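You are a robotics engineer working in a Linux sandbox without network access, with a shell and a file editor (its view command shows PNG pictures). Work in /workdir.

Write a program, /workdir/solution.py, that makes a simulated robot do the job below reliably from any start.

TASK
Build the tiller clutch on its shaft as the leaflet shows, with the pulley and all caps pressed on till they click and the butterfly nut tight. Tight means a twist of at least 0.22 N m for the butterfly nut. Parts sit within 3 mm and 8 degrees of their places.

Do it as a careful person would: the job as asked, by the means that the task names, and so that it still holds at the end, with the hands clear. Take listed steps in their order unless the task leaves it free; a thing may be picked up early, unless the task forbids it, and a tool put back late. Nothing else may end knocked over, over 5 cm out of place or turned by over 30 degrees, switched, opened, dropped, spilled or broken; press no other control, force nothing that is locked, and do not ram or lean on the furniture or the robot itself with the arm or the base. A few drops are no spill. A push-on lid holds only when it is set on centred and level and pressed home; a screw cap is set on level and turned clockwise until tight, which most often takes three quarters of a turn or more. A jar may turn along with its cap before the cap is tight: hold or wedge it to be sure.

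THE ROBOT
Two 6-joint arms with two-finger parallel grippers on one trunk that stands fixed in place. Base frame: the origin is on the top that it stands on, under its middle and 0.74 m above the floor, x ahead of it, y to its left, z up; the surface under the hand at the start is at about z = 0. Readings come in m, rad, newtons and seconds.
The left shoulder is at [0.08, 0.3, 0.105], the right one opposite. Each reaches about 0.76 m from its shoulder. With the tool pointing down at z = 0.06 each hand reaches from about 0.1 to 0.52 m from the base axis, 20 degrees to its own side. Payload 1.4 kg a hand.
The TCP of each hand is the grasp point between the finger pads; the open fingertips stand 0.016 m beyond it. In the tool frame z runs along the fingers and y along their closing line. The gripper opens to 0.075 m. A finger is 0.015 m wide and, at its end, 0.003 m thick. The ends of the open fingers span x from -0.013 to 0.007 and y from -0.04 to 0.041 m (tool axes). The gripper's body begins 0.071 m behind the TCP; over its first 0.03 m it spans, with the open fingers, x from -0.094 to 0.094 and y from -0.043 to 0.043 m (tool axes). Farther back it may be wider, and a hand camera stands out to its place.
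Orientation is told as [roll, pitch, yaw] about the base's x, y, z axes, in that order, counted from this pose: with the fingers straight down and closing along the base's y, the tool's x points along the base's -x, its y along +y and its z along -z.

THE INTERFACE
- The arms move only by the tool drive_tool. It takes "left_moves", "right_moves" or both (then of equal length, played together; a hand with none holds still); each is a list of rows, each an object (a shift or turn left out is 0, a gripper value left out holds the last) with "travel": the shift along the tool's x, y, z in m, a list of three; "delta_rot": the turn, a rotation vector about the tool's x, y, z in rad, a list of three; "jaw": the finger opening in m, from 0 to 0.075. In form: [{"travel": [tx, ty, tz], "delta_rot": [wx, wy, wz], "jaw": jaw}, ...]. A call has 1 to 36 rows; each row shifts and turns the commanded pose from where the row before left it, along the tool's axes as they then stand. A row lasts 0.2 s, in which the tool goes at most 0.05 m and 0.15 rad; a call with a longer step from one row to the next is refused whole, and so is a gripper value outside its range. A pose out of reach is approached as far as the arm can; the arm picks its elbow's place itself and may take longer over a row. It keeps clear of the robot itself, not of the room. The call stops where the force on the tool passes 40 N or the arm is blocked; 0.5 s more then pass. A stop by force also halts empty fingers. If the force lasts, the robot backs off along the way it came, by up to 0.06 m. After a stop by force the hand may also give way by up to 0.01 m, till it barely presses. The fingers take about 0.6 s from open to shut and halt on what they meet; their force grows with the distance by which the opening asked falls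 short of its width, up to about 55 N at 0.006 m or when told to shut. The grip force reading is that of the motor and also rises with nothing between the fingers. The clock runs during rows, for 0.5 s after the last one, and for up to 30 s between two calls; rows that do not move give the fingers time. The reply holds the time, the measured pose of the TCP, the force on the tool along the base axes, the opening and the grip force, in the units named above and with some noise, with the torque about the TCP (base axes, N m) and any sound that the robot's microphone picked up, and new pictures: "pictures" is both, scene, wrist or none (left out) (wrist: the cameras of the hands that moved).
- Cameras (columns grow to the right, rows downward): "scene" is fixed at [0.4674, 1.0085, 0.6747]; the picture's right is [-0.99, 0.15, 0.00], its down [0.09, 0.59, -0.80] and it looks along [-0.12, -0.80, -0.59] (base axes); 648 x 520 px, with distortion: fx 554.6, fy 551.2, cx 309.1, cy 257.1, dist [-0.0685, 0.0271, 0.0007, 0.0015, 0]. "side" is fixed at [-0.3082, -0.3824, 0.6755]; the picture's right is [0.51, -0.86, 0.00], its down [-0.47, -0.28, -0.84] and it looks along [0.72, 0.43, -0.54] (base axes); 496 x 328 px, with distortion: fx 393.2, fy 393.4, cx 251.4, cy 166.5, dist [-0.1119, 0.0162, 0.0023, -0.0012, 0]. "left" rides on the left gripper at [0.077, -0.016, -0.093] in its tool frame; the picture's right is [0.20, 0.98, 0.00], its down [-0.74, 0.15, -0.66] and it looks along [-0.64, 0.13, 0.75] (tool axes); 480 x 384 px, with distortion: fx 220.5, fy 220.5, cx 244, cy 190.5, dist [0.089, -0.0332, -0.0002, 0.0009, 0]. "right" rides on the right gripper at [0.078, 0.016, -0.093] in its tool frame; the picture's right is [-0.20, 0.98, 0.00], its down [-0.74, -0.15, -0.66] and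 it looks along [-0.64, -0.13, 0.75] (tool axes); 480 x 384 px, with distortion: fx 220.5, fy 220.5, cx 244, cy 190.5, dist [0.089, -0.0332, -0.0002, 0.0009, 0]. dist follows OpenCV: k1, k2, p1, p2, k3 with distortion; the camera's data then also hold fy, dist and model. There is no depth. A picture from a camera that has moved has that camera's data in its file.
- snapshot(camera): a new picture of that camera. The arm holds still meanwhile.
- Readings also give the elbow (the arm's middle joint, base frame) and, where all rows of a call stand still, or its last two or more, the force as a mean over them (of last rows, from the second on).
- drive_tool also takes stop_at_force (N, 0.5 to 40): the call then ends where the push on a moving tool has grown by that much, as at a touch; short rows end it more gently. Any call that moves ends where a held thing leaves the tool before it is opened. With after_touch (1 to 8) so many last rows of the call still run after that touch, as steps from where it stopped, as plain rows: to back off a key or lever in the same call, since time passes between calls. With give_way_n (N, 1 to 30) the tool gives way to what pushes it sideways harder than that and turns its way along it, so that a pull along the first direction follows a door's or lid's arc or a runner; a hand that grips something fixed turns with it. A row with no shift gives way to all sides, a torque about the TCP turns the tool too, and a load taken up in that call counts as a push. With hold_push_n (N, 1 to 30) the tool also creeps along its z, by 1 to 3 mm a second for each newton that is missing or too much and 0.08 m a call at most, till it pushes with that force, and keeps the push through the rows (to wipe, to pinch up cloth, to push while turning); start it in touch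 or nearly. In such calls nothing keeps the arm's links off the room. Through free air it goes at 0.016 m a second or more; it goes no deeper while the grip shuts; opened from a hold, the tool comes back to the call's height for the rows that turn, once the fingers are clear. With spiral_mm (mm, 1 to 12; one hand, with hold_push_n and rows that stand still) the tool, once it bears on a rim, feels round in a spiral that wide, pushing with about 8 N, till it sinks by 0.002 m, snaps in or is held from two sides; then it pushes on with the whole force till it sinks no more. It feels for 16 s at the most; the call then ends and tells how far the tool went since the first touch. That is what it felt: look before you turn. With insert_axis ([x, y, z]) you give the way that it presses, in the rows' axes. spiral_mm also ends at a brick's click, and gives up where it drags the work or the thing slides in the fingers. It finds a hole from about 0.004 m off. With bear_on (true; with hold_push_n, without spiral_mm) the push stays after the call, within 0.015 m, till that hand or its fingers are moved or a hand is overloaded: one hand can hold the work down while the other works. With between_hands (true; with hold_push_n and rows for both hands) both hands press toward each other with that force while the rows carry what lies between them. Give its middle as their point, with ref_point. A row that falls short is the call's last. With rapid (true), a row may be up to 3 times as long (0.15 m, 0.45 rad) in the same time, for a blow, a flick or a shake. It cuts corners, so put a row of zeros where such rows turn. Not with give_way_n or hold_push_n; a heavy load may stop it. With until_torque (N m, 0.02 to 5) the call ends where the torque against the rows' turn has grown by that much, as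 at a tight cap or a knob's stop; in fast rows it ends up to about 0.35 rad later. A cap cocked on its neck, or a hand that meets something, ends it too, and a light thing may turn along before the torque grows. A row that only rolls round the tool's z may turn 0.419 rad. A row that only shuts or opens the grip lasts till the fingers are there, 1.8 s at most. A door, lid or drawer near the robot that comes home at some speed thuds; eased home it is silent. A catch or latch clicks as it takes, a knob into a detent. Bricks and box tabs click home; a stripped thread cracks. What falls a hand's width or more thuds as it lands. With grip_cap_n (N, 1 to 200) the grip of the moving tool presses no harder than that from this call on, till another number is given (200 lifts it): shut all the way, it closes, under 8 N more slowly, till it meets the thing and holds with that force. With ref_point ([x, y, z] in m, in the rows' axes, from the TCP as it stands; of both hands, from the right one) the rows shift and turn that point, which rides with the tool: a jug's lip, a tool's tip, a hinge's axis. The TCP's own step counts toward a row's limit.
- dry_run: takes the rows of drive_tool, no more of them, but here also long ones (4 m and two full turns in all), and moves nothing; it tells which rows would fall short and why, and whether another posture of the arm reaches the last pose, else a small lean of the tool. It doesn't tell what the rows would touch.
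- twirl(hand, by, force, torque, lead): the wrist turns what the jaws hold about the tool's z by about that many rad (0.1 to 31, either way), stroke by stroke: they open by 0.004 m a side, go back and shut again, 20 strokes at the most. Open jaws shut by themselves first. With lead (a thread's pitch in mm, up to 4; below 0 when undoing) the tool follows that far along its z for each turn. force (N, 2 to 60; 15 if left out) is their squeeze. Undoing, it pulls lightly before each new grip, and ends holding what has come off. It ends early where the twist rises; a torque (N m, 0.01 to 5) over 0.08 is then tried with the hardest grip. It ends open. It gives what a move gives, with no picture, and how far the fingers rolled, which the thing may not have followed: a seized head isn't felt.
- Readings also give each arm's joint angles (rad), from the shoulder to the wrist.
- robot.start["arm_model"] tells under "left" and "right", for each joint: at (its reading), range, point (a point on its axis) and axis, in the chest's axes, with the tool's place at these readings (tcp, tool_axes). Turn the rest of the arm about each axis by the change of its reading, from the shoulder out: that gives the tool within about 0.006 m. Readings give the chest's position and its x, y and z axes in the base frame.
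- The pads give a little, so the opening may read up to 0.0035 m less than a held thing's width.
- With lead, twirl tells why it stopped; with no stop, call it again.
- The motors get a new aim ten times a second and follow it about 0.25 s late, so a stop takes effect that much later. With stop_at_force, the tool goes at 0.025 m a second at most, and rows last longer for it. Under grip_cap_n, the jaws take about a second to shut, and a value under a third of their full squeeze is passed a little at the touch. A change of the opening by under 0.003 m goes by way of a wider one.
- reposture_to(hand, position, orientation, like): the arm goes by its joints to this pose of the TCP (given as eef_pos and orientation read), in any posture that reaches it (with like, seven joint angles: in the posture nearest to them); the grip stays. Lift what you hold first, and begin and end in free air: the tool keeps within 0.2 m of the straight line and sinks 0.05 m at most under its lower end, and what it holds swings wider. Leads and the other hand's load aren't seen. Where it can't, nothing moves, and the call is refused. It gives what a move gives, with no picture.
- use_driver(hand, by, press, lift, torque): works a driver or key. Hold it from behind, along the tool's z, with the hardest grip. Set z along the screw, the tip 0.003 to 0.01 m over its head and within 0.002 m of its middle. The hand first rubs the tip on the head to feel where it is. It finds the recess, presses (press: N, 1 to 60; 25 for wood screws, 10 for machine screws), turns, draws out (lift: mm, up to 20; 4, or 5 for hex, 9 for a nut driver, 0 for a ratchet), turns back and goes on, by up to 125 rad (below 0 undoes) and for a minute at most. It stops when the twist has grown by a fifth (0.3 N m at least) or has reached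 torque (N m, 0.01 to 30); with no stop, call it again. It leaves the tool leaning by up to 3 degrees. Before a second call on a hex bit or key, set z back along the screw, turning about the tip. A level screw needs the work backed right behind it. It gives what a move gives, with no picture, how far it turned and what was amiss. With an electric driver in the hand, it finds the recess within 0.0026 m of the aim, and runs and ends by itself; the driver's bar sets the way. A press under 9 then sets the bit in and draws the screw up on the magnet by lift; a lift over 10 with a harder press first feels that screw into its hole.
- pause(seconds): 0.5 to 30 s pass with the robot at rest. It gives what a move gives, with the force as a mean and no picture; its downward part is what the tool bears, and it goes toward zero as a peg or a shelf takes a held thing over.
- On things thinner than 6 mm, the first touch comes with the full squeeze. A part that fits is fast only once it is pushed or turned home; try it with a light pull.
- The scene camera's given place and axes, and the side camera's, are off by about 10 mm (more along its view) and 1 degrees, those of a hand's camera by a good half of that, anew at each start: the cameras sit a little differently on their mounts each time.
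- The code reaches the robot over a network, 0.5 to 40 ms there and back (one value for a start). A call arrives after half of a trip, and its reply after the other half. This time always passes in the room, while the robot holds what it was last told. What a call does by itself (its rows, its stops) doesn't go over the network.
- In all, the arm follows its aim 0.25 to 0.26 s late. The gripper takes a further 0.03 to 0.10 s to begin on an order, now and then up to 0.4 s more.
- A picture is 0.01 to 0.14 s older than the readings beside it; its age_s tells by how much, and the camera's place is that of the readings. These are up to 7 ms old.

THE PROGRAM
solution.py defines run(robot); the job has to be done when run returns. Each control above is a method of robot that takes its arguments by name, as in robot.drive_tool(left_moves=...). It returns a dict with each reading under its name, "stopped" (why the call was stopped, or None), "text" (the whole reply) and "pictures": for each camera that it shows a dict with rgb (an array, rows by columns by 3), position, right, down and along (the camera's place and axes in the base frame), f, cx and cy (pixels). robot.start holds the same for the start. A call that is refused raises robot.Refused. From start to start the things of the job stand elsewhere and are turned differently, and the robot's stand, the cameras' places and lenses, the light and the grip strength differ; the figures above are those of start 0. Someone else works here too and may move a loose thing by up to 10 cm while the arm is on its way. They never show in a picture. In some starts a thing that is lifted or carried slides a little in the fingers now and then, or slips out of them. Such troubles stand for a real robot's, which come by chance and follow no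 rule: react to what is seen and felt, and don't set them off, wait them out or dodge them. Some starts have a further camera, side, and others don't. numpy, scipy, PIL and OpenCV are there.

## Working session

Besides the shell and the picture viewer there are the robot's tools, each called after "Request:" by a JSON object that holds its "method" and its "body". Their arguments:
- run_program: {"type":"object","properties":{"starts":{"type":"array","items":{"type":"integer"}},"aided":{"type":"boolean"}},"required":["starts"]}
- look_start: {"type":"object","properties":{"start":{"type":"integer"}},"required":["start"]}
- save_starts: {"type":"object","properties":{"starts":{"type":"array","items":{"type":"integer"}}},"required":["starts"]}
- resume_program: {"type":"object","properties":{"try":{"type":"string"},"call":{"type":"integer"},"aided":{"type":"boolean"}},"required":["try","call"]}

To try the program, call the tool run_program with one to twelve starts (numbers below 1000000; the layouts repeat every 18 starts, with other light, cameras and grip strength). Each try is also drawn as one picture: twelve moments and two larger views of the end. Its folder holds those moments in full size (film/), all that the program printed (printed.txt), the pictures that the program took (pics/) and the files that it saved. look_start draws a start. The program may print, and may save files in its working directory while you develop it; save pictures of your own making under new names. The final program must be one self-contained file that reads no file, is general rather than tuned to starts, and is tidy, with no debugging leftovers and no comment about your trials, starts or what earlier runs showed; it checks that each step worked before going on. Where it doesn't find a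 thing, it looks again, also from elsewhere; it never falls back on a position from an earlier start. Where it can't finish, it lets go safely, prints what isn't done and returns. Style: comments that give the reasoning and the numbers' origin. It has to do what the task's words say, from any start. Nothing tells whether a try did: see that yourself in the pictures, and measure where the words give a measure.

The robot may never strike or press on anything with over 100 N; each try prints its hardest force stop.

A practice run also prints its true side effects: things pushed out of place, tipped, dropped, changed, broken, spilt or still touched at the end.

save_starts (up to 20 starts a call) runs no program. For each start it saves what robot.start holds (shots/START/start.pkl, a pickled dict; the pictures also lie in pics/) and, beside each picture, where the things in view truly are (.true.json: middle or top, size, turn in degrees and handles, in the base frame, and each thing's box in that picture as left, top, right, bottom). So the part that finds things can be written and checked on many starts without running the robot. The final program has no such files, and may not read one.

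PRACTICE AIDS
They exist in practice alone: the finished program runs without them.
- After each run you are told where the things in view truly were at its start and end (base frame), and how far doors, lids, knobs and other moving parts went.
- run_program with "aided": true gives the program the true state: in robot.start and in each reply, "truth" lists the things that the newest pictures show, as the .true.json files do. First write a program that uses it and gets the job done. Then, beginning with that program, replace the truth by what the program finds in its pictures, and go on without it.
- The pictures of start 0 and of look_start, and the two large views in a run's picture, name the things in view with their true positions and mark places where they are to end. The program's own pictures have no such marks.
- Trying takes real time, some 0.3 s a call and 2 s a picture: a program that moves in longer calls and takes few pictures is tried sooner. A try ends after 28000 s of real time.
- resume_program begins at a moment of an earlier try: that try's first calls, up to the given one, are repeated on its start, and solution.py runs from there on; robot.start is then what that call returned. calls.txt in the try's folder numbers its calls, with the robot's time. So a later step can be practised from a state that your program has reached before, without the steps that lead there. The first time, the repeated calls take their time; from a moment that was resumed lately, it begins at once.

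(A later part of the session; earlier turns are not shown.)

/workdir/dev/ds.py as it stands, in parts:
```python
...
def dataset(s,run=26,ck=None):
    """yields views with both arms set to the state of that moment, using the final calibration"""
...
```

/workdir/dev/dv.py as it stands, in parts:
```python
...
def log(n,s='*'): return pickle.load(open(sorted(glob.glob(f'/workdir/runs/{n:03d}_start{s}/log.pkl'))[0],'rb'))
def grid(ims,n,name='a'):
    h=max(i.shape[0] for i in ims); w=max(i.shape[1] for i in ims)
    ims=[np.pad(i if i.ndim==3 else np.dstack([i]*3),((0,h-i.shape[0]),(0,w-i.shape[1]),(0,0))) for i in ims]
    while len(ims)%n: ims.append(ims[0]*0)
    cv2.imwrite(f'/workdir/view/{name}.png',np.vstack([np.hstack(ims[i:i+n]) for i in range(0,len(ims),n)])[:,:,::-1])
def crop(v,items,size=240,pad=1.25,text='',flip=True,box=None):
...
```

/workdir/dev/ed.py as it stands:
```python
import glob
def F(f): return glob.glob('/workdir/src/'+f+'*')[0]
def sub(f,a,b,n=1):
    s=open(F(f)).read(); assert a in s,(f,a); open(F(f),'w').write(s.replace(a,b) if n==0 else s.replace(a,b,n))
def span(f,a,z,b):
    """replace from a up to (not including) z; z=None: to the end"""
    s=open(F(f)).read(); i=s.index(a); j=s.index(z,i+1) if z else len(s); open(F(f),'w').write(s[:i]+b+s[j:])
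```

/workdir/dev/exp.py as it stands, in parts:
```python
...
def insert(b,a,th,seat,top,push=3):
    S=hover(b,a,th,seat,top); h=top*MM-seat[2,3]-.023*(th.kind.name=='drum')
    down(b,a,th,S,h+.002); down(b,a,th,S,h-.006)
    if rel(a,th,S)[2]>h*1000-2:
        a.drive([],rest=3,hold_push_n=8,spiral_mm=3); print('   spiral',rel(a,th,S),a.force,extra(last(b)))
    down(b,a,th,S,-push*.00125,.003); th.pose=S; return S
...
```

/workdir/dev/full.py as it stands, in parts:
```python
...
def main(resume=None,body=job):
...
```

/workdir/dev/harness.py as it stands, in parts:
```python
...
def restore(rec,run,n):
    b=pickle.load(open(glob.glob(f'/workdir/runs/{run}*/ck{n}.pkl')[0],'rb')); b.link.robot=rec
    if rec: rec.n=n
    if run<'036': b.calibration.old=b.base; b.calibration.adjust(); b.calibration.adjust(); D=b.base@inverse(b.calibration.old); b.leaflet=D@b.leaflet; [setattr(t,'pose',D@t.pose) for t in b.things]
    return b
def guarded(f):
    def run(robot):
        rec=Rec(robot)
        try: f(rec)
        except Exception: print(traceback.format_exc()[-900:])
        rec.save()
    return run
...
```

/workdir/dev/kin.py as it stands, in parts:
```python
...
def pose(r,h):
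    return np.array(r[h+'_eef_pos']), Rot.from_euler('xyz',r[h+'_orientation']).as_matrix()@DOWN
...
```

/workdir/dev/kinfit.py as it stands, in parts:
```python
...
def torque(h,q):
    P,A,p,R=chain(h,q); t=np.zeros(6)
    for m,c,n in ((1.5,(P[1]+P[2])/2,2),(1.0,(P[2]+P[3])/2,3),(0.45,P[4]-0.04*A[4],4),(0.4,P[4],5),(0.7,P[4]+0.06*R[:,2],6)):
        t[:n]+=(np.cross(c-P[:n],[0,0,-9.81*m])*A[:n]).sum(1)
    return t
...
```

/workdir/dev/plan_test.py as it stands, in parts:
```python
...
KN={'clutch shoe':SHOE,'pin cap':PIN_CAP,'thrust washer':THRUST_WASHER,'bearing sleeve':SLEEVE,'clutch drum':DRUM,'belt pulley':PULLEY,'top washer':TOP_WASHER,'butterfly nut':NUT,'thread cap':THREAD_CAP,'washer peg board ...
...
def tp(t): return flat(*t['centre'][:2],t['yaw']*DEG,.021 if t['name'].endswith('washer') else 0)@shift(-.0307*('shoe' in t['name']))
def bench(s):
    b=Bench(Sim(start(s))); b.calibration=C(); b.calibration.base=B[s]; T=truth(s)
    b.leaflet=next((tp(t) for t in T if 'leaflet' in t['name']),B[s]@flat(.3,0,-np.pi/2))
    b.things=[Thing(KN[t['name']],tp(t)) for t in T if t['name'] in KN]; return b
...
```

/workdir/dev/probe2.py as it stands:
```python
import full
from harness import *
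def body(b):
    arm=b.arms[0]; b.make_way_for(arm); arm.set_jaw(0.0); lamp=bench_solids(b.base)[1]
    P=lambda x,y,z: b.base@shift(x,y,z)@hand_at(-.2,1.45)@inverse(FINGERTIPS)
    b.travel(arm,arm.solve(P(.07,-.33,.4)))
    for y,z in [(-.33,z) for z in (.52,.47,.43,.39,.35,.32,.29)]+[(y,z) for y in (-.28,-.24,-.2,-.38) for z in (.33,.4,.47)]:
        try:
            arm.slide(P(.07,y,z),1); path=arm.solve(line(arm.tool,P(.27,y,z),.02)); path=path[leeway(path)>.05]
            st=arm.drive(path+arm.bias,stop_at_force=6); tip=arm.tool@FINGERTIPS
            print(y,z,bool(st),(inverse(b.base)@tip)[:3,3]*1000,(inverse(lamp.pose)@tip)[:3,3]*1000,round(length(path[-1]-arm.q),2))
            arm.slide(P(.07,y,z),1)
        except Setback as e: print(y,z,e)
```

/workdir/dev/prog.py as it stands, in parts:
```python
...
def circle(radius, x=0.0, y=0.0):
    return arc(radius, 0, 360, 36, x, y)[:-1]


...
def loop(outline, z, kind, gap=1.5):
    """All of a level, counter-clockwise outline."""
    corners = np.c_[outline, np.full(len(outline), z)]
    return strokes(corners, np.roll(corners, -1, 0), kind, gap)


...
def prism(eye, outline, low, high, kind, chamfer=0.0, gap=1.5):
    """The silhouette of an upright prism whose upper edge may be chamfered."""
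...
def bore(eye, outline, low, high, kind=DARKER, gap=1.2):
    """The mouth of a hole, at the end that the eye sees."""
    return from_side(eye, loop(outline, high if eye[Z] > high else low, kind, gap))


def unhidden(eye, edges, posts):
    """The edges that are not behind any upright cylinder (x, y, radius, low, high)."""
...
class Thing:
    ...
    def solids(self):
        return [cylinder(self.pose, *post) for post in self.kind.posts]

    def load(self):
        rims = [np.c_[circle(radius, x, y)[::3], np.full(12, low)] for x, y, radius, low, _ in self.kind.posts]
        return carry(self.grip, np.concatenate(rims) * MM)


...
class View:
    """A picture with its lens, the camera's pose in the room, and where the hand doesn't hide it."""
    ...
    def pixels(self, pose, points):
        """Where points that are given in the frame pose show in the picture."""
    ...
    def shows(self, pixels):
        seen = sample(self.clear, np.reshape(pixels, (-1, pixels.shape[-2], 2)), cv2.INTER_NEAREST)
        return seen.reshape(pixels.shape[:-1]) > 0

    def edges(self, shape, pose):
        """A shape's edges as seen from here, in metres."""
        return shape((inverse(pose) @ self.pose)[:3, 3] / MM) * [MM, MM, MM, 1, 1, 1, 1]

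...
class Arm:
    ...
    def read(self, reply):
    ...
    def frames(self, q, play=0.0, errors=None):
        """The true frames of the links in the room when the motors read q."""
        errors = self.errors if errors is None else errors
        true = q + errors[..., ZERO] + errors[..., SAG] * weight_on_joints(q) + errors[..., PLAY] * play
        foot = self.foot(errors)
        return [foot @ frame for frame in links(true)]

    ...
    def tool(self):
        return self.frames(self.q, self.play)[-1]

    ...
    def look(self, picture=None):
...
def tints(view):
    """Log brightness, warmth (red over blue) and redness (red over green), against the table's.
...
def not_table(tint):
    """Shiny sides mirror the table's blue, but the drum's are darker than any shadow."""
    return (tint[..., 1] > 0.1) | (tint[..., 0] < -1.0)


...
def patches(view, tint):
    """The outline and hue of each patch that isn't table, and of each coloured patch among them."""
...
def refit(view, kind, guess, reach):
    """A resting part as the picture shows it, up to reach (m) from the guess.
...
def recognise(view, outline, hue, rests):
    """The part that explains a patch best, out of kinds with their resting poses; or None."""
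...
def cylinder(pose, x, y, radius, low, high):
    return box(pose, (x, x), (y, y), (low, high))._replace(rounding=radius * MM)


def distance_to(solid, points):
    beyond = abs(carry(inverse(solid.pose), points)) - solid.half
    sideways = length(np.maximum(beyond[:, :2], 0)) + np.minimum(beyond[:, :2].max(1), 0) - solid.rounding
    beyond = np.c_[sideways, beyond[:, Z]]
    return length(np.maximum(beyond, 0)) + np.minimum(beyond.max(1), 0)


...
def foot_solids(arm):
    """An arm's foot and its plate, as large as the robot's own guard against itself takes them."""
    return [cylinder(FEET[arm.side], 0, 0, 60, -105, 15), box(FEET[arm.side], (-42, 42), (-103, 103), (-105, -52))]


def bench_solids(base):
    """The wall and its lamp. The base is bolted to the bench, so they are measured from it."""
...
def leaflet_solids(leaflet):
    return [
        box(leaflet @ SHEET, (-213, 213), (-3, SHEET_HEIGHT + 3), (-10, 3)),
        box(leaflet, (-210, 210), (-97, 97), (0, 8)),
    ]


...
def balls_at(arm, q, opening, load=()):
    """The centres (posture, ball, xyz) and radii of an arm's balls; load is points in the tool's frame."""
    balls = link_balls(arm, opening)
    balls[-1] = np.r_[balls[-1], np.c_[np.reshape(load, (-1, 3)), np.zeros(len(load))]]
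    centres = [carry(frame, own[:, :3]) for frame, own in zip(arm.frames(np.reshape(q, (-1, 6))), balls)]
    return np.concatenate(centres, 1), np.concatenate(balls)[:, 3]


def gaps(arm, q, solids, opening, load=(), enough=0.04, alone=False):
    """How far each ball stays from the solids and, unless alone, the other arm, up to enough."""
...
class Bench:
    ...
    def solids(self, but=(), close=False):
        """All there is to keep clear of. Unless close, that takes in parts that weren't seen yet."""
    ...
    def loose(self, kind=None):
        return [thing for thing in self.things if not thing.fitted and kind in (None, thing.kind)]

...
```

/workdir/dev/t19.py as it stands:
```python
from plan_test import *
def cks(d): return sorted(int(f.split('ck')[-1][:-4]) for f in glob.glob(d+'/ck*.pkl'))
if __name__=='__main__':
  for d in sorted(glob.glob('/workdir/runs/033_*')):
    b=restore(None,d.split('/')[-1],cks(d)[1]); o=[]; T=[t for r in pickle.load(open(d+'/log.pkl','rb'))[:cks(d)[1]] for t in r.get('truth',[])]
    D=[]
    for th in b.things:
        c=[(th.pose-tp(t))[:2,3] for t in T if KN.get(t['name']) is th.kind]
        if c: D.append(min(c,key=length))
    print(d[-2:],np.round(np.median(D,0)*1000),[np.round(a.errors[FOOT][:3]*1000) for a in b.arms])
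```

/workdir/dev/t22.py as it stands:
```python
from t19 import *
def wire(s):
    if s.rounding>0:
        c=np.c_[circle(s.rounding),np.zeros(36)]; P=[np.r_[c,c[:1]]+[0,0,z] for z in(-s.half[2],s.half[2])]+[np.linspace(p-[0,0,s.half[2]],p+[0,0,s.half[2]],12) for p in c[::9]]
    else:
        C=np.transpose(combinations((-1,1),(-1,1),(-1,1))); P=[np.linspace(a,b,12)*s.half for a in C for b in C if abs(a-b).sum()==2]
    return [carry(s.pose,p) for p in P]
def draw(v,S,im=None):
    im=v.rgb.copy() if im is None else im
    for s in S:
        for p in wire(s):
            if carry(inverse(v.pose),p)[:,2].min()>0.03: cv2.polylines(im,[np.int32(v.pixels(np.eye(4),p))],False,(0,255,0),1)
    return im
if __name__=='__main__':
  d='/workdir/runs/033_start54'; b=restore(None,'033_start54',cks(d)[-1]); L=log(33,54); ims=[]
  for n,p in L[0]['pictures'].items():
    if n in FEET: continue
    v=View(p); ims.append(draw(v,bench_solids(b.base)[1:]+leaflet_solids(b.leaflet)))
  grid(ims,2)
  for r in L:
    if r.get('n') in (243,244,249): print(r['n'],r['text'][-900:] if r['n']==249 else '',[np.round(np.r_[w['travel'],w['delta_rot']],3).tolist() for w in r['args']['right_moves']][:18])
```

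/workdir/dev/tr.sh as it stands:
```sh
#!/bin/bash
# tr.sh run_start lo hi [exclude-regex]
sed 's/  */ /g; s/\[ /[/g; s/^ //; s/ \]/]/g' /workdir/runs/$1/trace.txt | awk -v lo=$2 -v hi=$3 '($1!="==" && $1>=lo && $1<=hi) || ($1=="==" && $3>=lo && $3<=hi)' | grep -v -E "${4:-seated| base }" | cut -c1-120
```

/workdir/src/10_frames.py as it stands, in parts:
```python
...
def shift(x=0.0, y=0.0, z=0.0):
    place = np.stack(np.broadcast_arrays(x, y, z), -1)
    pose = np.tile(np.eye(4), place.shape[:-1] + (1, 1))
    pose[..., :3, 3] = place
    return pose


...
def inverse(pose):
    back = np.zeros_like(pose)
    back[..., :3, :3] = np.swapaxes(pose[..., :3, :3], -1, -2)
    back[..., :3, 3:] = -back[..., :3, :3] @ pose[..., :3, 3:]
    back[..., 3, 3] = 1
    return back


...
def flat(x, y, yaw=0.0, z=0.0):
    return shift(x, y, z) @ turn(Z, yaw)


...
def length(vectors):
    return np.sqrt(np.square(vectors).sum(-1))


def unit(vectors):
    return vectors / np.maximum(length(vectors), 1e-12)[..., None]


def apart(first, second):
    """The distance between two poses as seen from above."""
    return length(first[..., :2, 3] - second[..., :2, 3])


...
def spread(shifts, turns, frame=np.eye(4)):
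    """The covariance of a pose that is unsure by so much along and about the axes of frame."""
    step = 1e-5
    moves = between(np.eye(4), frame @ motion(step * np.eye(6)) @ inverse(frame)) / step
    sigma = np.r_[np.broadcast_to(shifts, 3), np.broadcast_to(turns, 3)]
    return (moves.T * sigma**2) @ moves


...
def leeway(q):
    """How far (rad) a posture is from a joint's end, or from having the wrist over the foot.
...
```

Request:
{"method": "resume_program", "body": {"try": "033_start54", "call": 39, "aided": true}}

```text
start 54: the program ran to its end; ended at 106 s after 0 calls; force stops 0; side effects: none; picture: runs/036_start54/film.png
truly, at the start (base frame, m): clutch shoe middle [0.228, 0.119, 0.007], turned 10.0 degrees; clutch shoe middle [0.301, 0.343, 0.007], turned 174.0 degrees; clutch shoe middle [0.548, 0.53, 0.007], turned 116.0 degrees; thrust washer middle [0.64, 0.325, 0.023], turned -156.0 degrees; bearing sleeve middle [0.486, 0.332, 0.014], turned -54.0 degrees; clutch drum middle [0.288, 0.031, 0.025], turned 44.0 degrees; top washer middle [0.589, 0.302, 0.023], turned -156.0 degrees; pin cap middle [0.476, 0.106, 0.005], turned -154.0 degrees; pin cap middle [0.397, -0.01, 0.005], turned 56.0 degrees; pin cap middle [0.516, 0.22, 0.005], turned 112.0 degrees; belt pulley middle [0.359, -0.108, 0.009], turned -26.0 degrees; butterfly nut middle [0.261, 0.202, 0.011], turned -66.0 degrees; thread cap middle [0.17, -0.077, 0.007], turned 132.0 degrees; washer peg board middle [0.614, 0.313, 0.014], turned -156.0 degrees; clutch leaflet middle [0.667, 0.038, 0.133], turned -125.0 degrees
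truly, at the end (base frame, m): clutch shoe middle [0.228, 0.119, 0.007], turned 10.0 degrees; clutch shoe middle [0.301, 0.343, 0.007], turned 174.0 degrees; clutch shoe middle [0.548, 0.53, 0.007], turned 116.0 degrees; thrust washer middle [0.64, 0.325, 0.023], turned -156.0 degrees; bearing sleeve middle [0.486, 0.332, 0.014], turned -54.0 degrees; clutch drum middle [0.288, 0.031, 0.025], turned 44.0 degrees; top washer middle [0.589, 0.302, 0.023], turned -156.0 degrees; pin cap middle [0.516, 0.22, 0.005], turned 112.0 degrees; belt pulley middle [0.359, -0.108, 0.009], turned -26.0 degrees; butterfly nut middle [0.261, 0.202, 0.011], turned -66.0 degrees; thread cap middle [0.17, -0.077, 0.007], turned 132.0 degrees; clutch leaflet middle [0.667, 0.038, 0.133], turned -125.0 degrees; washer peg board middle [0.614, 0.313, 0.014], turned -156.0 degrees
39 GAVE UP the right arm finds no clear way
```

```bash
cd /workdir/dev && python3 - <<'E'
from ed import *
sub('60','''    return [cylinder(FEET[arm.side], 0, 0, 60, -105, 15), box(FEET[arm.side], (-42, 42), (-103, 103), (-105, -52))]''','''    return [cylinder(FEET[arm.side], 0, 0, 70, -105, 22), box(FEET[arm.side], (-45, 45), (-112, 112), (-105, -45))]''')
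E
cat > t25.py <<'E'
from t19 import *
b=restore(None,'033_start54',39); a=b.arms[1]; print(a.q)
lamp=bench_solids(b.base)[1]
for el in (1.55,1.75,1.95,2.1,2.25):
  for sh in (-.55,-.7,-.85,-1.0):
    q=np.array([0,sh,el,1.4,0,0]); 
    if leeway(q)<.05: continue
    Q=q+np.outer(np.arange(-.7,1.0,.05),[1,0,0,0,0,0]); c,r=balls_at(a,q,.075)
    print(el,sh,'lee',round(leeway(q),2),'tcp',(a.frames(q)[-1]-FEET['right'])[[0,2],3]+[0,.105],'ext',round((length(c[0,:,:2]-[.06,-.3])+r)[12:].max(),3),'self',round(gaps(a,q,[],.075,enough=.1,alone=True).min()*1000),'lamp',round(min((distance_to(lamp,x)-r).min() for x in balls_at(a,Q,.075)[0])*1000),'all',round(gaps(a,Q,b.solids(),.075,enough=.1)[:,1:].min()*1000))
E
python3 t25.py
```

```text
[ 1.12  0.21  1.92  0.4   0.18 -1.67]
1.55 -0.55 lee 0.14 tcp [0.18 0.31] ext 0.215 self 72 lamp -12 all -12
1.75 -0.55 lee 0.14 tcp [0.17 0.25] ext 0.225 self 51 lamp -23 all -23
1.75 -0.7 lee 0.13 tcp [0.14 0.27] ext 0.188 self 51 lamp 2 all 2
1.95 -0.55 lee 0.14 tcp [0.15 0.19] ext 0.235 self 25 lamp -42 all -42
1.95 -0.7 lee 0.14 tcp [0.13 0.21] ext 0.195 self 25 lamp 7 all 7
1.95 -0.85 lee 0.06 tcp [0.11 0.23] ext 0.164 self 25 lamp 36 all 25
2.1 -0.55 lee 0.14 tcp [0.12 0.15] ext 0.241 self 3 lamp -41 all -41
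2.1 -0.7 lee 0.14 tcp [0.11 0.17] ext 0.203 self 3 lamp -12 all -12
2.1 -0.85 lee 0.1 tcp [0.1  0.18] ext 0.168 self 3 lamp 29 all 3
2.25 -0.55 lee 0.14 tcp [0.09 0.12] ext 0.239 self -21 lamp -6 all -21
2.25 -0.7 lee 0.14 tcp [0.09 0.13] ext 0.209 self -21 lamp -2 all -21
2.25 -0.85 lee 0.12 tcp [0.09 0.14] ext 0.175 self -21 lamp 20 all -21
```

```bash
cd /workdir/dev && cat > t26.py <<'E'
from plan_test import *
for s in range(18):
    b=bench(s); lamp=bench_solids(b.base)[1]; o=[]
    for a in b.arms:
        F=FEET[a.side]; ax=F[:3,3]+np.outer(np.arange(0,.45,.02),[0,0,1])
        o+=[a.side,'lamp',round(distance_to(lamp,ax).min(),2),'wall',round(distance_to(bench_solids(b.base)[0],ax).min(),2),'leaf',round(distance_to(leaflet_solids(b.leaflet)[0],ax).min(),2),'base',round(apart(b.base,F),2),'far',np.sort([apart(t.middle,F) for t in b.things if t.kind is not BOARD])[-3:]]
    print(s,*o)
E
python3 t26.py; cat >> probe2.py <<'E'
def run(robot):
    old=Bench.calibrate; Bench.calibrate=lambda s,a: a.side=='left' and old(s,a); Bench.search=lambda *a:0
    full.main(body=body)(robot)
E
cat > ../solution.py <<E
import sys; sys.path.insert(0,'/workdir/dev')
from probe2 import run
E
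```

```text
0 left lamp 0.56 wall 0.78 leaf 0.56 base 0.37 far [0.53 0.54 0.58] right lamp 0.2 wall 0.35 leaf 0.47 base 0.57 far [0.8  0.85 0.96]
1 left lamp 0.6 wall 0.16 leaf 0.11 base 0.46 far [0.59 0.69 0.74] right lamp 0.81 wall 0.76 leaf 0.57 base 0.48 far [0.63 0.73 0.75]
2 left lamp 0.83 wall 0.34 leaf 0.37 base 0.6 far [0.78 0.78 0.91] right lamp 0.67 wall 0.76 leaf 0.53 base 0.36 far [0.47 0.53 0.6 ]
3 left lamp 0.94 wall 0.77 leaf 0.57 base 0.62 far [0.71 0.82 0.93] right lamp 0.56 wall 0.76 leaf 0.53 base 0.33 far [0.48 0.51 0.53]
4 left lamp 0.67 wall 0.67 leaf 0.47 base 0.34 far [0.54 0.64 0.73] right lamp 0.42 wall 0.66 leaf 0.49 base 0.41 far [0.66 0.72 0.73]
5 left lamp 0.89 wall 0.72 leaf 0.51 base 0.57 far [0.7  0.74 0.87] right lamp 0.51 wall 0.72 leaf 0.49 base 0.3 far [0.46 0.47 0.49]
6 left lamp 0.67 wall 0.68 leaf 0.44 base 0.34 far [0.52 0.53 0.67] right lamp 0.44 wall 0.68 leaf 0.49 base 0.43 far [0.67 0.71 0.74]
7 left lamp 0.81 wall 0.34 leaf 0.4 base 0.58 far [0.73 0.84 0.86] right lamp 0.66 wall 0.76 leaf 0.54 base 0.35 far [0.48 0.55 0.64]
8 left lamp 0.67 wall 0.2 leaf 0.2 base 0.5 far [0.61 0.62 0.69] right lamp 0.89 wall 0.8 leaf 0.61 base 0.57 far [0.67 0.72 0.76]
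9 left lamp 0.8 wall 0.32 leaf 0.47 base 0.57 far [0.64 0.76 0.8 ] right lamp 0.64 wall 0.74 leaf 0.54 base 0.33 far [0.51 0.52 0.6 ]
10 left lamp 0.89 wall 0.75 leaf 0.6 base 0.57 far [0.73 0.73 0.75] right lamp 0.55 wall 0.76 leaf 0.52 base 0.35 far [0.5  0.51 0.62]
11 left lamp 0.68 wall 0.68 leaf 0.45 base 0.36 far [0.53 0.6  0.68] right lamp 0.44 wall 0.68 leaf 0.51 base 0.42 far [0.65 0.67 0.76]
12 left lamp 0.58 wall 0.21 leaf 0.11 base 0.42 far [0.57 0.63 0.74] right lamp 0.83 wall 0.81 leaf 0.6 base 0.5 far [0.68 0.75 0.82]
13 left lamp 0.6 wall 0.69 leaf 0.46 base 0.28 far [0.51 0.51 0.62] right lamp 0.46 wall 0.69 leaf 0.53 base 0.54 far [0.84 0.9  0.91]
14 left lamp 0.82 wall 0.3 leaf 0.46 base 0.6 far [0.83 0.88 0.9 ] right lamp 0.64 wall 0.72 leaf 0.5 base 0.32 far [0.47 0.49 0.55]
15 left lamp 0.6 wall 0.17 leaf 0.27 base 0.46 far [0.6 0.8 0.8] right lamp 0.82 wall 0.77 leaf 0.59 base 0.49 far [0.65 0.69 0.76]
16 left lamp 0.81 wall 0.35 leaf 0.33 base 0.57 far [0.7  0.78 0.89] right lamp 0.68 wall 0.78 leaf 0.55 base 0.37 far [0.51 0.52 0.57]
17 left lamp 0.57 wall 0.2 leaf 0.15 base 0.41 far [0.65 0.67 0.74] right lamp 0.82 wall 0.8 leaf 0.6 base 0.49 far [0.61 0.63 0.74]
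```

Request:
{"method": "run_program", "body": {"starts": [54], "aided": true}}

```text
start 54: the program ran to its end; ended at 254 s after 76 calls; force stops 0; side effects: none; picture: runs/037_start54/film.png
truly, at the start (base frame, m): clutch shoe middle [0.228, 0.119, 0.007], turned 10.0 degrees; clutch shoe middle [0.301, 0.343, 0.007], turned 174.0 degrees; clutch shoe middle [0.548, 0.53, 0.007], turned 116.0 degrees; thrust washer middle [0.64, 0.325, 0.023], turned -156.0 degrees; bearing sleeve middle [0.486, 0.332, 0.014], turned -54.0 degrees; clutch drum middle [0.288, 0.031, 0.025], turned 44.0 degrees; top washer middle [0.589, 0.302, 0.023], turned -156.0 degrees; pin cap middle [0.476, 0.106, 0.005], turned -154.0 degrees; pin cap middle [0.397, -0.01, 0.005], turned 56.0 degrees; pin cap middle [0.516, 0.22, 0.005], turned 112.0 degrees; belt pulley middle [0.359, -0.108, 0.009], turned -26.0 degrees; butterfly nut middle [0.261, 0.202, 0.011], turned -66.0 degrees; thread cap middle [0.17, -0.077, 0.007], turned 132.0 degrees; washer peg board middle [0.614, 0.313, 0.014], turned -156.0 degrees; clutch leaflet middle [0.667, 0.038, 0.133], turned -125.0 degrees
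truly, at the end (base frame, m): clutch shoe middle [0.228, 0.119, 0.007], turned 10.0 degrees; clutch shoe middle [0.301, 0.343, 0.007], turned 174.0 degrees; clutch shoe middle [0.548, 0.53, 0.007], turned 116.0 degrees; thrust washer middle [0.64, 0.325, 0.023], turned -156.0 degrees; bearing sleeve middle [0.486, 0.332, 0.014], turned -54.0 degrees; clutch drum middle [0.288, 0.031, 0.025], turned 44.0 degrees; top washer middle [0.589, 0.302, 0.023], turned -156.0 degrees; pin cap middle [0.476, 0.106, 0.005], turned -154.0 degrees; pin cap middle [0.397, -0.01, 0.005], turned 56.0 degrees; pin cap middle [0.516, 0.22, 0.005], turned 112.0 degrees; belt pulley middle [0.359, -0.108, 0.009], turned -26.0 degrees; butterfly nut middle [0.261, 0.202, 0.011], turned -66.0 degrees; thread cap middle [0.17, -0.077, 0.007], turned 132.0 degrees
-0.33 0.52 the left arm can't reach there
-0.33 0.47 False [ 176.97 -331.51  474.65] [ 31.63  -1.51 109.53] 0.06
-0.33 0.43 False [ 231.52 -331.99  434.91] [22.15 -1.99 42.71] 0.02
-0.33 0.39 True [ 242.59 -337.33  406.17] [ 1.97 -7.33 19.44] 0.24
-0.33 0.35 True [ 206.43 -334.23  353.26] [-61.72  -4.23  26.53] 0.44
-0.33 0.32 True [ 208.41 -330.64  318.68] [-91.32  -0.64   8.55] 0.4
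-0.33 0.29 True [ 228.32 -332.1   291.75] [-105.76   -2.1   -21.68] 0.26
-0.28 0.33 True [ 225.93 -282.61  333.9 ] [-69.66  47.39   0.22] 0.27
-0.28 0.4 True [ 190.85 -280.72  397.61] [-29.88  49.28  61.1 ] 0.64
-0.28 0.47 False [ 186.98 -282.49  472.04] [34.02 47.51 99.47] 0.07
-0.24 0.33 False [ 270.2  -240.26  333.78] [-48.99  89.74 -38.92] 0.01
-0.24 0.4 False [ 267.23 -242.75  408.32] [15.43 87.25 -1.31] 0.02
-0.24 0.47 False [ 193.94 -241.85  474.08] [39.09 88.15 94.28] 0.03
-0.2 0.33 False [ 269.93 -201.94  332.24] [-50.47 128.06 -39.41] 0.02
-0.2 0.4 False [ 266.14 -201.68  407.29] [ 14.02 128.32  -0.83] 0.02
-0.2 0.47 False [ 206.4  -198.69  471.48] [ 42.65 131.31  82.06] 0.11
-0.38 0.33 True [ 258.23 -387.68  344.7 ] [-44.96 -57.68 -23.23] 0.05
-0.38 0.4 False [ 248.02 -380.23  402.13] [  0.95 -50.23  12.75] 0.06
-0.38 0.47 False [ 139.7  -381.34  472.97] [ 12.64 -51.34 141.65] 0.02
```

```bash
cd /workdir && cat > dev/probe3.py <<'E'
from harness import *
def body(rec):
    L=log(33,54); b=restore(rec,'033_start54',39); a=b.arms[1]; lamp=bench_solids(b.base)[1]
    for i,w in enumerate(L[244]['args']['right_moves'][:9],1):
      for k in range(2):
        r=rec.drive_tool(right_moves=[dict(travel=(np.array(w['travel'])/6).tolist(),delta_rot=(np.array(w['delta_rot'])/6).tolist())]*3,pictures='both' if i in(4,5,6,7) else 'none'); a.read(r)
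        print(i,a.q,a.force,a.torque,round(gaps(a,a.q,[lamp],.075,enough=.2,alone=True).min()*1000),r['stopped'])
        if r['stopped']: return
run=guarded(body)
E
cat > solution.py <<E
import sys; sys.path.insert(0,'/workdir/dev')
from probe3 import run
E
```

```text
(no output)
```

Request:
{"method": "resume_program", "body": {"try": "033_start54", "call": 243, "aided": true}}

```text
start 54: the program ran to its end; ended at 467 s after 18 calls; force stops 0; side effects: none; picture: runs/038_start54/film.png
truly, at the start (base frame, m): clutch shoe middle [0.228, 0.119, 0.007], turned 10.0 degrees; clutch shoe middle [0.301, 0.343, 0.007], turned 174.0 degrees; clutch shoe middle [0.548, 0.53, 0.007], turned 116.0 degrees; thrust washer middle [0.64, 0.325, 0.023], turned -156.0 degrees; bearing sleeve middle [0.486, 0.332, 0.014], turned -54.0 degrees; clutch drum middle [0.288, 0.031, 0.025], turned 44.0 degrees; top washer middle [0.589, 0.302, 0.023], turned -156.0 degrees; pin cap middle [0.476, 0.106, 0.005], turned -154.0 degrees; pin cap middle [0.397, -0.01, 0.005], turned 56.0 degrees; pin cap middle [0.516, 0.22, 0.005], turned 112.0 degrees; belt pulley middle [0.359, -0.108, 0.009], turned -26.0 degrees; butterfly nut middle [0.261, 0.202, 0.011], turned -66.0 degrees; thread cap middle [0.17, -0.077, 0.007], turned 132.0 degrees; washer peg board middle [0.614, 0.313, 0.014], turned -156.0 degrees; clutch leaflet middle [0.667, 0.038, 0.133], turned -125.0 degrees
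truly, at the end (base frame, m): clutch shoe middle [0.403, 0.146, 0.052], turned -70.0 degrees; clutch shoe middle [0.363, 0.178, 0.052], turned 170.0 degrees; clutch shoe middle [0.411, 0.196, 0.052], turned 50.0 degrees; thrust washer middle [0.64, 0.325, 0.023], turned -156.0 degrees; bearing sleeve middle [0.486, 0.332, 0.014], turned -54.0 degrees; clutch drum middle [0.288, 0.031, 0.025], turned 44.0 degrees; top washer middle [0.589, 0.302, 0.023], turned -156.0 degrees; pin cap middle [0.384, 0.141, 0.063], turned 141.0 degrees; pin cap middle [0.424, 0.182, 0.063], turned 88.0 degrees; pin cap middle [0.369, 0.197, 0.063], turned 98.0 degrees; belt pulley middle [0.359, -0.108, 0.009], turned -26.0 degrees; butterfly nut middle [0.261, 0.202, 0.011], turned -66.0 degrees; thread cap middle [0.17, -0.077, 0.007], turned 132.0 degrees; clutch leaflet middle [0.667, 0.038, 0.133], turned -125.0 degrees
1 [ 0.13 -0.77  1.45  1.52 -0.26  0.32] [-0.5 -0.8  0.6] [0.   0.04 0.05] 80 None
1 [ 0.17 -0.75  1.44  1.5  -0.23  0.35] [-0.4 -1.1 -1.1] [0.   0.03 0.02] 73 None
2 [ 0.13 -0.71  1.43  1.49 -0.29  0.31] [ 0.   0.8 -1.1] [ 0.01  0.02 -0.04] 64 None
2 [ 0.13 -0.67  1.41  1.48 -0.33  0.29] [-0.1  0.9 -0.4] [ 0.01  0.02 -0.04] 55 None
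3 [ 0.16 -0.62  1.4   1.45 -0.34  0.29] [-0.6  0.1 -0.6] [-0.01  0.03 -0.02] 44 None
3 [ 0.18 -0.55  1.36  1.43 -0.38  0.26] [ 0.1  1.3 -0.8] [ 0.    0.02 -0.06] 39 None
4 [ 0.21 -0.5   1.35  1.4  -0.4   0.25] [-0.3  0.4 -1.4] [-0.04  0.   -0.01] 36 None
4 [ 0.24 -0.45  1.33  1.37 -0.42  0.24] [-0.7 -0.9 -0.2] [-0.01  0.02 -0.03] 36 None
5 [ 0.28 -0.4   1.31  1.34 -0.44  0.23] [ 0.1 -1.  -0.8] [-0.01  0.05 -0.01] 36 None
5 [ 0.31 -0.34  1.29  1.31 -0.47  0.22] [-1.  -0.1 -2. ] [ 0.    0.02 -0.04] 35 None
6 [ 0.36 -0.3   1.28  1.28 -0.48  0.22] [ 0.3  0.4 -1. ] [0.03 0.03 0.  ] 38 None
6 [ 0.38 -0.24  1.23  1.27 -0.5   0.21] [-2.3 -0.8 -2.8] [ 0.03 -0.16 -0.19] 40 None
7 [ 0.43 -0.2   1.21  1.23 -0.52  0.2 ] [-2.7 -0.8  0.2] [-0.07 -0.13 -0.18] 47 None
7 [ 0.46 -0.14  1.2   1.2  -0.55  0.19] [-0.9 -0.5  0. ] [-0.01  0.03 -0.02] 48 None
8 [ 0.5  -0.08  1.19  1.17 -0.56  0.18] [-1.2  0.2 -1.3] [ 0.01  0.02 -0.02] 47 None
8 [ 0.53 -0.03  1.17  1.14 -0.57  0.17] [-1.6 -0.7 -1.9] [ 0.    0.01 -0.02] 53 None
9 [ 0.55 -0.01  1.17  1.14 -0.57  0.19] [-0.5 -1.2 -1.7] [ 0.03 -0.01  0.04] 54 None
9 [ 0.56  0.02  1.17  1.14 -0.55  0.2 ] [-0.2 -0.1  0.2] [0.03 0.04 0.03] 54 None
{'drive_tool': (18, 30)} cpu 1
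```

```bash
cd /workdir/dev && cat > t27.py <<'E'
from t22 import *
b=restore(None,'033_start54',39); a=b.arms[1]; L=log(38); ims=[]; lamp=bench_solids(b.base)[1]
for r in L[12:14]:
    a.read(r); print(list(r['pictures']))
    c,rad=balls_at(a,a.q,.075)
    for n,p in r['pictures'].items():
        if n=='left': continue
        v=View(p) if n!='right' else a.look(p); im=draw(v,[lamp])
        if n!='right':
            for x in v.pixels(np.eye(4),c[0]): cv2.circle(im,tuple(np.int32(x).tolist()),1,(255,0,255),-1)
            u=np.int32(v.pixels(np.eye(4),a.tool[None,:3,3])[0]); 
            if im.shape[1]<600: im=cv2.resize(im[max(u[1]-70,0):u[1]+70,max(u[0]-90,0):u[0]+90],None,fx=3.5,fy=3.5,interpolation=cv2.INTER_CUBIC)
        ims.append(im)
    print(inverse(lamp.pose)@a.tool, a.force@a.tool[:3,:3], a.torque@a.tool[:3,:3])
grid(ims[:3],3)
E
python3 t27.py
```

```text
['scene', 'right']
[[-0.83 -0.11 -0.55 -0.08]
 [-0.56  0.09  0.82  0.04]
 [-0.04  0.99 -0.13  0.12]
 [ 0.    0.    0.    1.  ]] [ 3.7  -0.25 -0.1 ] [ 0.15 -0.2   0.01]
['scene', 'right']
[[-0.82 -0.1  -0.56 -0.09]
 [-0.57  0.03  0.82  0.06]
 [-0.07  0.99 -0.08  0.12]
 [ 0.    0.    0.    1.  ]] [ 1.69  1.26 -1.88] [ 0.2  -0.11 -0.03]
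```

View /workdir/view/a.png

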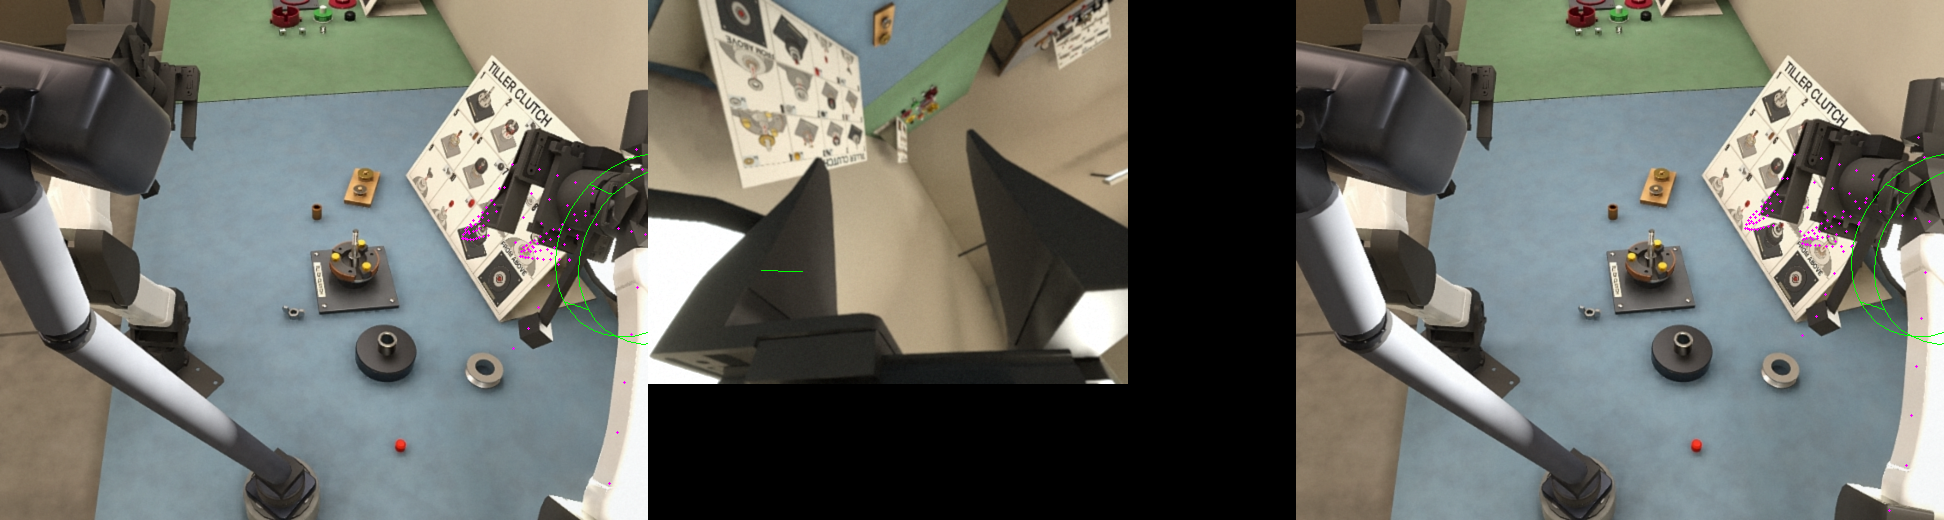

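```bash
cd /workdir/dev && cat > t28.py <<'E'
from t19 import *
from ds import dataset
d='/workdir/runs/033_start67'; b,V,T=dataset(67,33,cks(d)[0]); ims=[]
P=flat(.148,.047)
for v in V:
    if v.n>cks(d)[1]: break
    u=v.pixels(P,[[0,0,.02]])
    if v.shows(u)[0]:
        t=refit(v,DRUM,P,.02); tint=tints(v); o=[(o,h) for o,h in patches(v,tint) if cv2.pointPolygonTest(o,u[0].tolist(),False)>0]
        rr=[recognise(v,x,h,b.rests) for x,h in o]
        print(v.n,v.arm.side,round(length((v.pose-P)[:3,3]),2),round(t.merit,2),t.pose[:2,3],[(int(cv2.contourArea(x)),h) for x,h in o],[r and (r.kind.name,round(r.merit,2)) for r in rr])
        im=v.rgb.copy(); cv2.drawContours(im,cv2.findContours(np.uint8(not_table(tint)*v.clear),cv2.RETR_LIST,cv2.CHAIN_APPROX_NONE)[0],-1,(255,0,255),1); ims.append(cv2.resize(im[::-1,::-1],(400,320)))
grid(ims[-8:],4)
E
python3 t28.py; ../dev/tr.sh 033_start67 0 120 | head -30
```

```text
19 left 0.36 0.91 [0.14 0.05] [(1250, 0)] [('shoe', np.float64(0.33))]
39 left 0.21 0.77 [0.14 0.05] [(12714, 0)] [('drum', np.float64(0.72))]
51 left 0.2 0.66 [0.14 0.04] [(12288, 0)] [('drum', np.float64(0.67))]
81 left 0.21 0.63 [0.14 0.04] [(11206, 0)] [('drum', np.float64(0.6))]
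0 ! leaflet 0.6358321093130803 {'scene': np.float64(0.6558807892902213), 'side': np.float64(0.5606240277702756)}
== ck 36 bearings 108
36 ! search [0.18 0.06] ['shoe', 'bearing sleeve', 'drum', 'thread cap']
39 ! search [0.26 0.5] ['shoe', 'bearing sleeve', 'drum']
41 ! search [0.56 -0.07] ['bearing sleeve', 'drum']
44 ! search [0.53 0.45] ['drum']
47 ! search [0.5 0.11] ['drum']
49 ! search [0.18 0.06] ['drum']
51 ! search [0.53 0.27] ['drum']
53 ! search [0.73 -0.06] ['drum']
56 ! search [0.55 0.38] ['drum']
59 ! search [0.27 0.29] ['drum']
61 ! search [0.37 0.54] ['drum']
63 ! search [0.23 0.17] ['drum']
65 ! search [0.45 0.05] ['drum']
67 ! search [0.25 0.4] ['drum']
69 ! search [0.31 -0.14] ['drum']
72 ! search [0.46 0.22] ['drum']
75 ! search [0.31 0.02] ['drum']
77 ! search [0.55 0.08] ['drum']
79 ! search [0.1 0.05] ['drum']
81 ! search [0.06 -0.12] ['drum']
== ck 84 shoe 230
84 plan shoe left 2.6 0.2 [0.23 0.17] 
87 confirm [-1.3 1.5 -0. -0. 0. 0.1] 0.87 T[210 163 7] y176 t0
90 closed [0.8 0.4 0.7] 0.0632 T[210 164 7] y176 t0
92 grip [-1. -0.7 -0.5 -0.3 -0.2 0.4] 0.68 T[210 164 51] y176 t0
95 grip [0.1 -0.1 -0.5 -0.2 -0.8 0.2] 0.7 T[352 231 82] y94 t1
99 fed [0.5 0.3 -0.4] [0.6 -0.5 4.9] T[352 229 52] y94 t1
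103 verify [0.5 0.1 -1.2 -0. -0.1 0.2] 0.44 T[352 229 52] y94 t0
```

View /workdir/view/a.png

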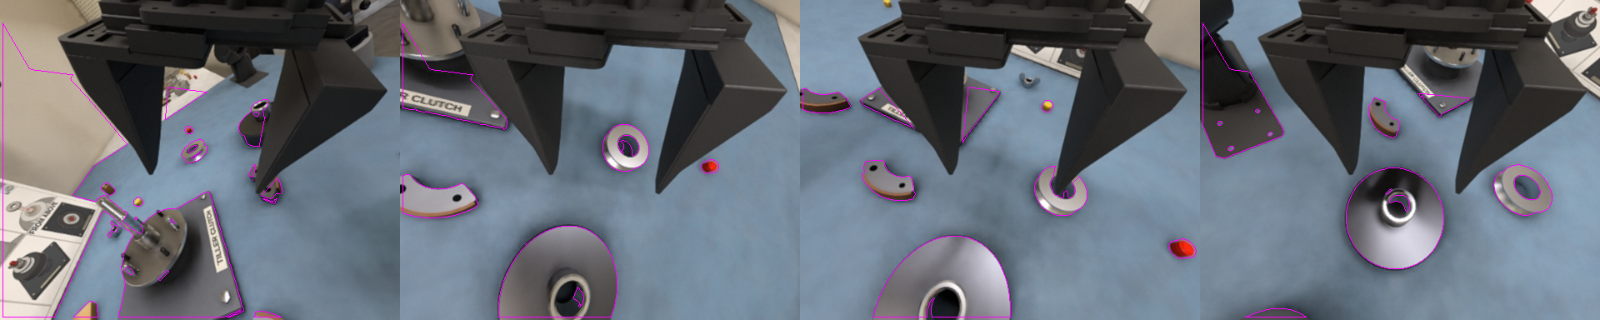

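```bash
cd /workdir/dev && cat > t29.py <<'E'
from t19 import *
from ds import dataset
import copy as cp
# gather all hand views of loose parts in batch 33 with the truth
out=[]
for d in sorted(glob.glob('/workdir/runs/033_*')):
    s=int(d[-2:]); b,V,T=dataset(s,33,cks(d)[0])
    for v in V:
        for t in v.truth:
            k=KN.get(t['name'])
            if not k or t['centre'][2]>.027 or t.get('tilt'): continue
            P=shift(-.003)@tp(t); dist=length((v.pose-P)[:3,3])
            if dist>.4: continue
            u=v.pixels(P,v.edges(k.shape,P)[:,:3])
            if v.shows(u).mean()<.97: continue
            w=cp.copy(v); w.arm=None; w.truth=None; w.colours=None
            th=refit(v,k,P,.006); out.append((s,v.n,k.name,dist,unit((v.pose-P)[:3,3])[2],th.merit,th.pose,w))
pickle.dump(out,open('/workdir/dev/loose.pkl','wb'))
for k in KN.values():
    M=np.array([o[3:6] for o in out if o[2]==k.name]); print(k.name,len(M),np.percentile(M[:,2],[2,10,25,50,90]),'steep',np.percentile(M[M[:,1]>.93,2],[10,50]),'near',np.percentile(M[M[:,0]<.23,2],[10,50]))
E
time python3 t29.py; cat > t30.py <<'E'
from t19 import *
O=pickle.load(open('/workdir/dev/loose.pkl','rb'))
def col(v):
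    if v.colours is None: v.colours=cv2.GaussianBlur(np.float32(v.rgb),(0,0),.6)@OPPONENT.T
    return v
if __name__=='__main__':
  ims=[]
  for k in (DRUM,PULLEY,SLEEVE,NUT):
    o=sorted([x for x in O if x[2]==k.name and x[3]<.3],key=lambda x:x[5])
    ims+=[crop(x[7],[(k.shape,x[6])],220,text=f'{x[0]} {x[1]} {x[5]:.2f}') for x in o[:6]]
  grid(ims,6)
E
python3 t30.py
```

```text
shoe 199 [0.68 0.82 0.89 0.96 1.1 ] steep [0.87 1.  ] near [0.82 0.94]
pin cap 468 [0.26 0.69 0.88 0.98 1.05] steep [0.71 0.91] near [0.79 0.97]
thrust washer 110 [0.81 0.88 0.95 1.   1.12] steep [1.16 1.32] near [0.85 1.02]
bearing sleeve 160 [0.33 0.76 0.92 1.02 1.18] steep [0.53 0.63] near [0.61 0.96]
drum 78 [0.6  0.71 0.77 0.9  1.07] steep [0.63 0.71] near [0.71 0.9 ]
pulley 94 [0.6  0.88 1.01 1.1  1.22] steep [1.04 1.11] near [0.89 1.09]
top washer 206 [0.53 0.73 0.89 0.97 1.08] steep [0.78 0.98] near [0.84 0.98]
butterfly nut 203 [0.7  0.79 0.88 0.97 1.15] steep [0.95 1.07] near [0.91 1.06]
thread cap 97 [0.39 0.86 0.96 1.05 1.09] steep [1.01 1.05] near [1.   1.06]
peg board 113 [0.61 0.81 0.91 0.99 1.15] steep [0.83 0.83] near [0.83 1.  ]
real	0m21.823s
user	0m20.243s
sys	0m1.575s
```

View /workdir/view/a.png

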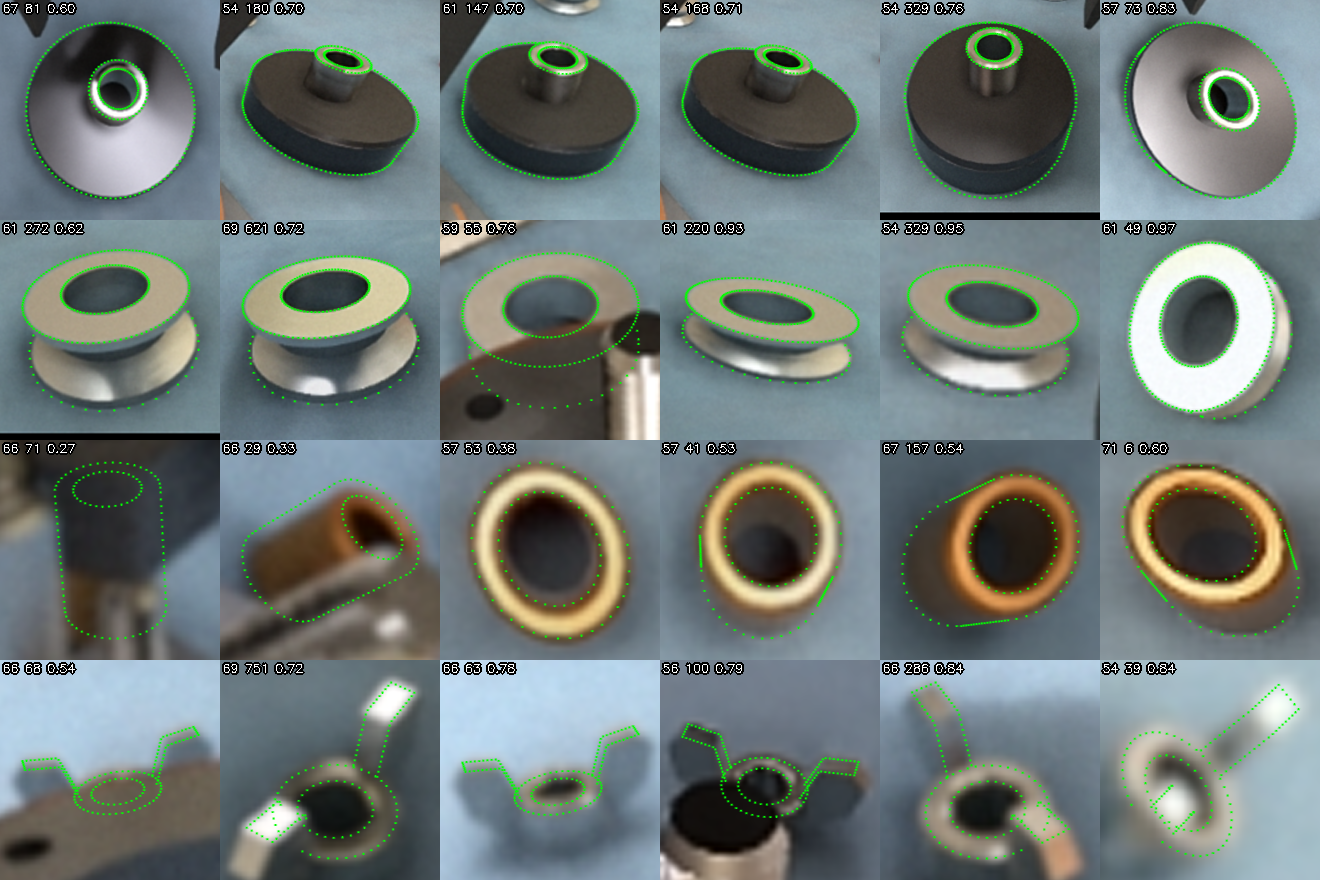

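```bash
cd /workdir/dev && cat > t31.py <<'E'
from t30 import *
def drum(p,eye):
    edges = [prism(eye, circle(p[0]), p[6], p[1], ANY, p[2], 2.5), loop(circle(p[3]), p[4], BRIGHTER, 2), bore(eye, circle(p[5]), 0, p[7])]
    return unhidden(eye, np.concatenate(edges), [(0, 0, 15.1, 27, 48)])
def sleeve(p,eye): return np.r_[prism(eye, circle(p[0]), p[1], p[2], WARMER,p[4]), bore(eye, circle(p[3]), 0.5, p[5])]
def pulley(p,eye):
    edges = [loop(circle(p[0]), p[1], WARMER), prism(eye, circle(p[2]), p[3], p[4], ANY, gap=4), bore(eye, circle(p[5]), 0, p[1])]
    return unhidden(eye, np.concatenate(edges), [(0, 0, 28, 15.3, 17), (0, 0, 19, 2.5, 15.3)])
for k,f,p in ((DRUM,drum,[48.5,27,2.7,15.1,48.8,10.2,0,48.8]),(SLEEVE,sleeve,[9.85,.5,27.3,6.4,0,27.3]),(PULLEY,pulley,[28.05,17.8,28.05,0,2.5,15.15])):
    o=sorted([x for x in O if x[2]==k.name and x[5]>.36],key=lambda x:x[3])[:40]; p=np.array(p,float)
    sc=lambda p:np.array([col(x[7]).fit(partial(f,p),x[6],spread([.003,.003,.0007],[.003,.003,0]),(3,2,2)).score for x in o])
    best=sc(p).mean(); print(k.name,best)
    for st in (1,.5,.25):
        for rep in range(2):
          for i in range(len(p)):
            for sg in (1,-1):
                n=p.copy(); n[i]+=sg*st; s=sc(n).mean()
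                if s>best+.001: best,p=s,n; break
    print(p,best,np.percentile(sc(p),[2,10,50,90]))
E
time python3 t31.py
```

```text
drum 0.7636130435975026
[48.5  27.    2.7  15.1  48.8   9.95  0.   49.05] 0.7672487589569968 [0.59 0.7  0.77 0.84]
bearing sleeve 0.6846487070550872
[ 9.6   1.   27.55  6.15  0.   27.3 ] 0.709299555222716 [0.39 0.44 0.76 0.86]
pulley 0.8189549520952102
[28.3  16.8  28.05  1.    1.5  15.15] 0.8623653603969668 [0.71 0.81 0.87 0.93]
real	0m38.328s
user	0m38.191s
sys	0m0.279s
```

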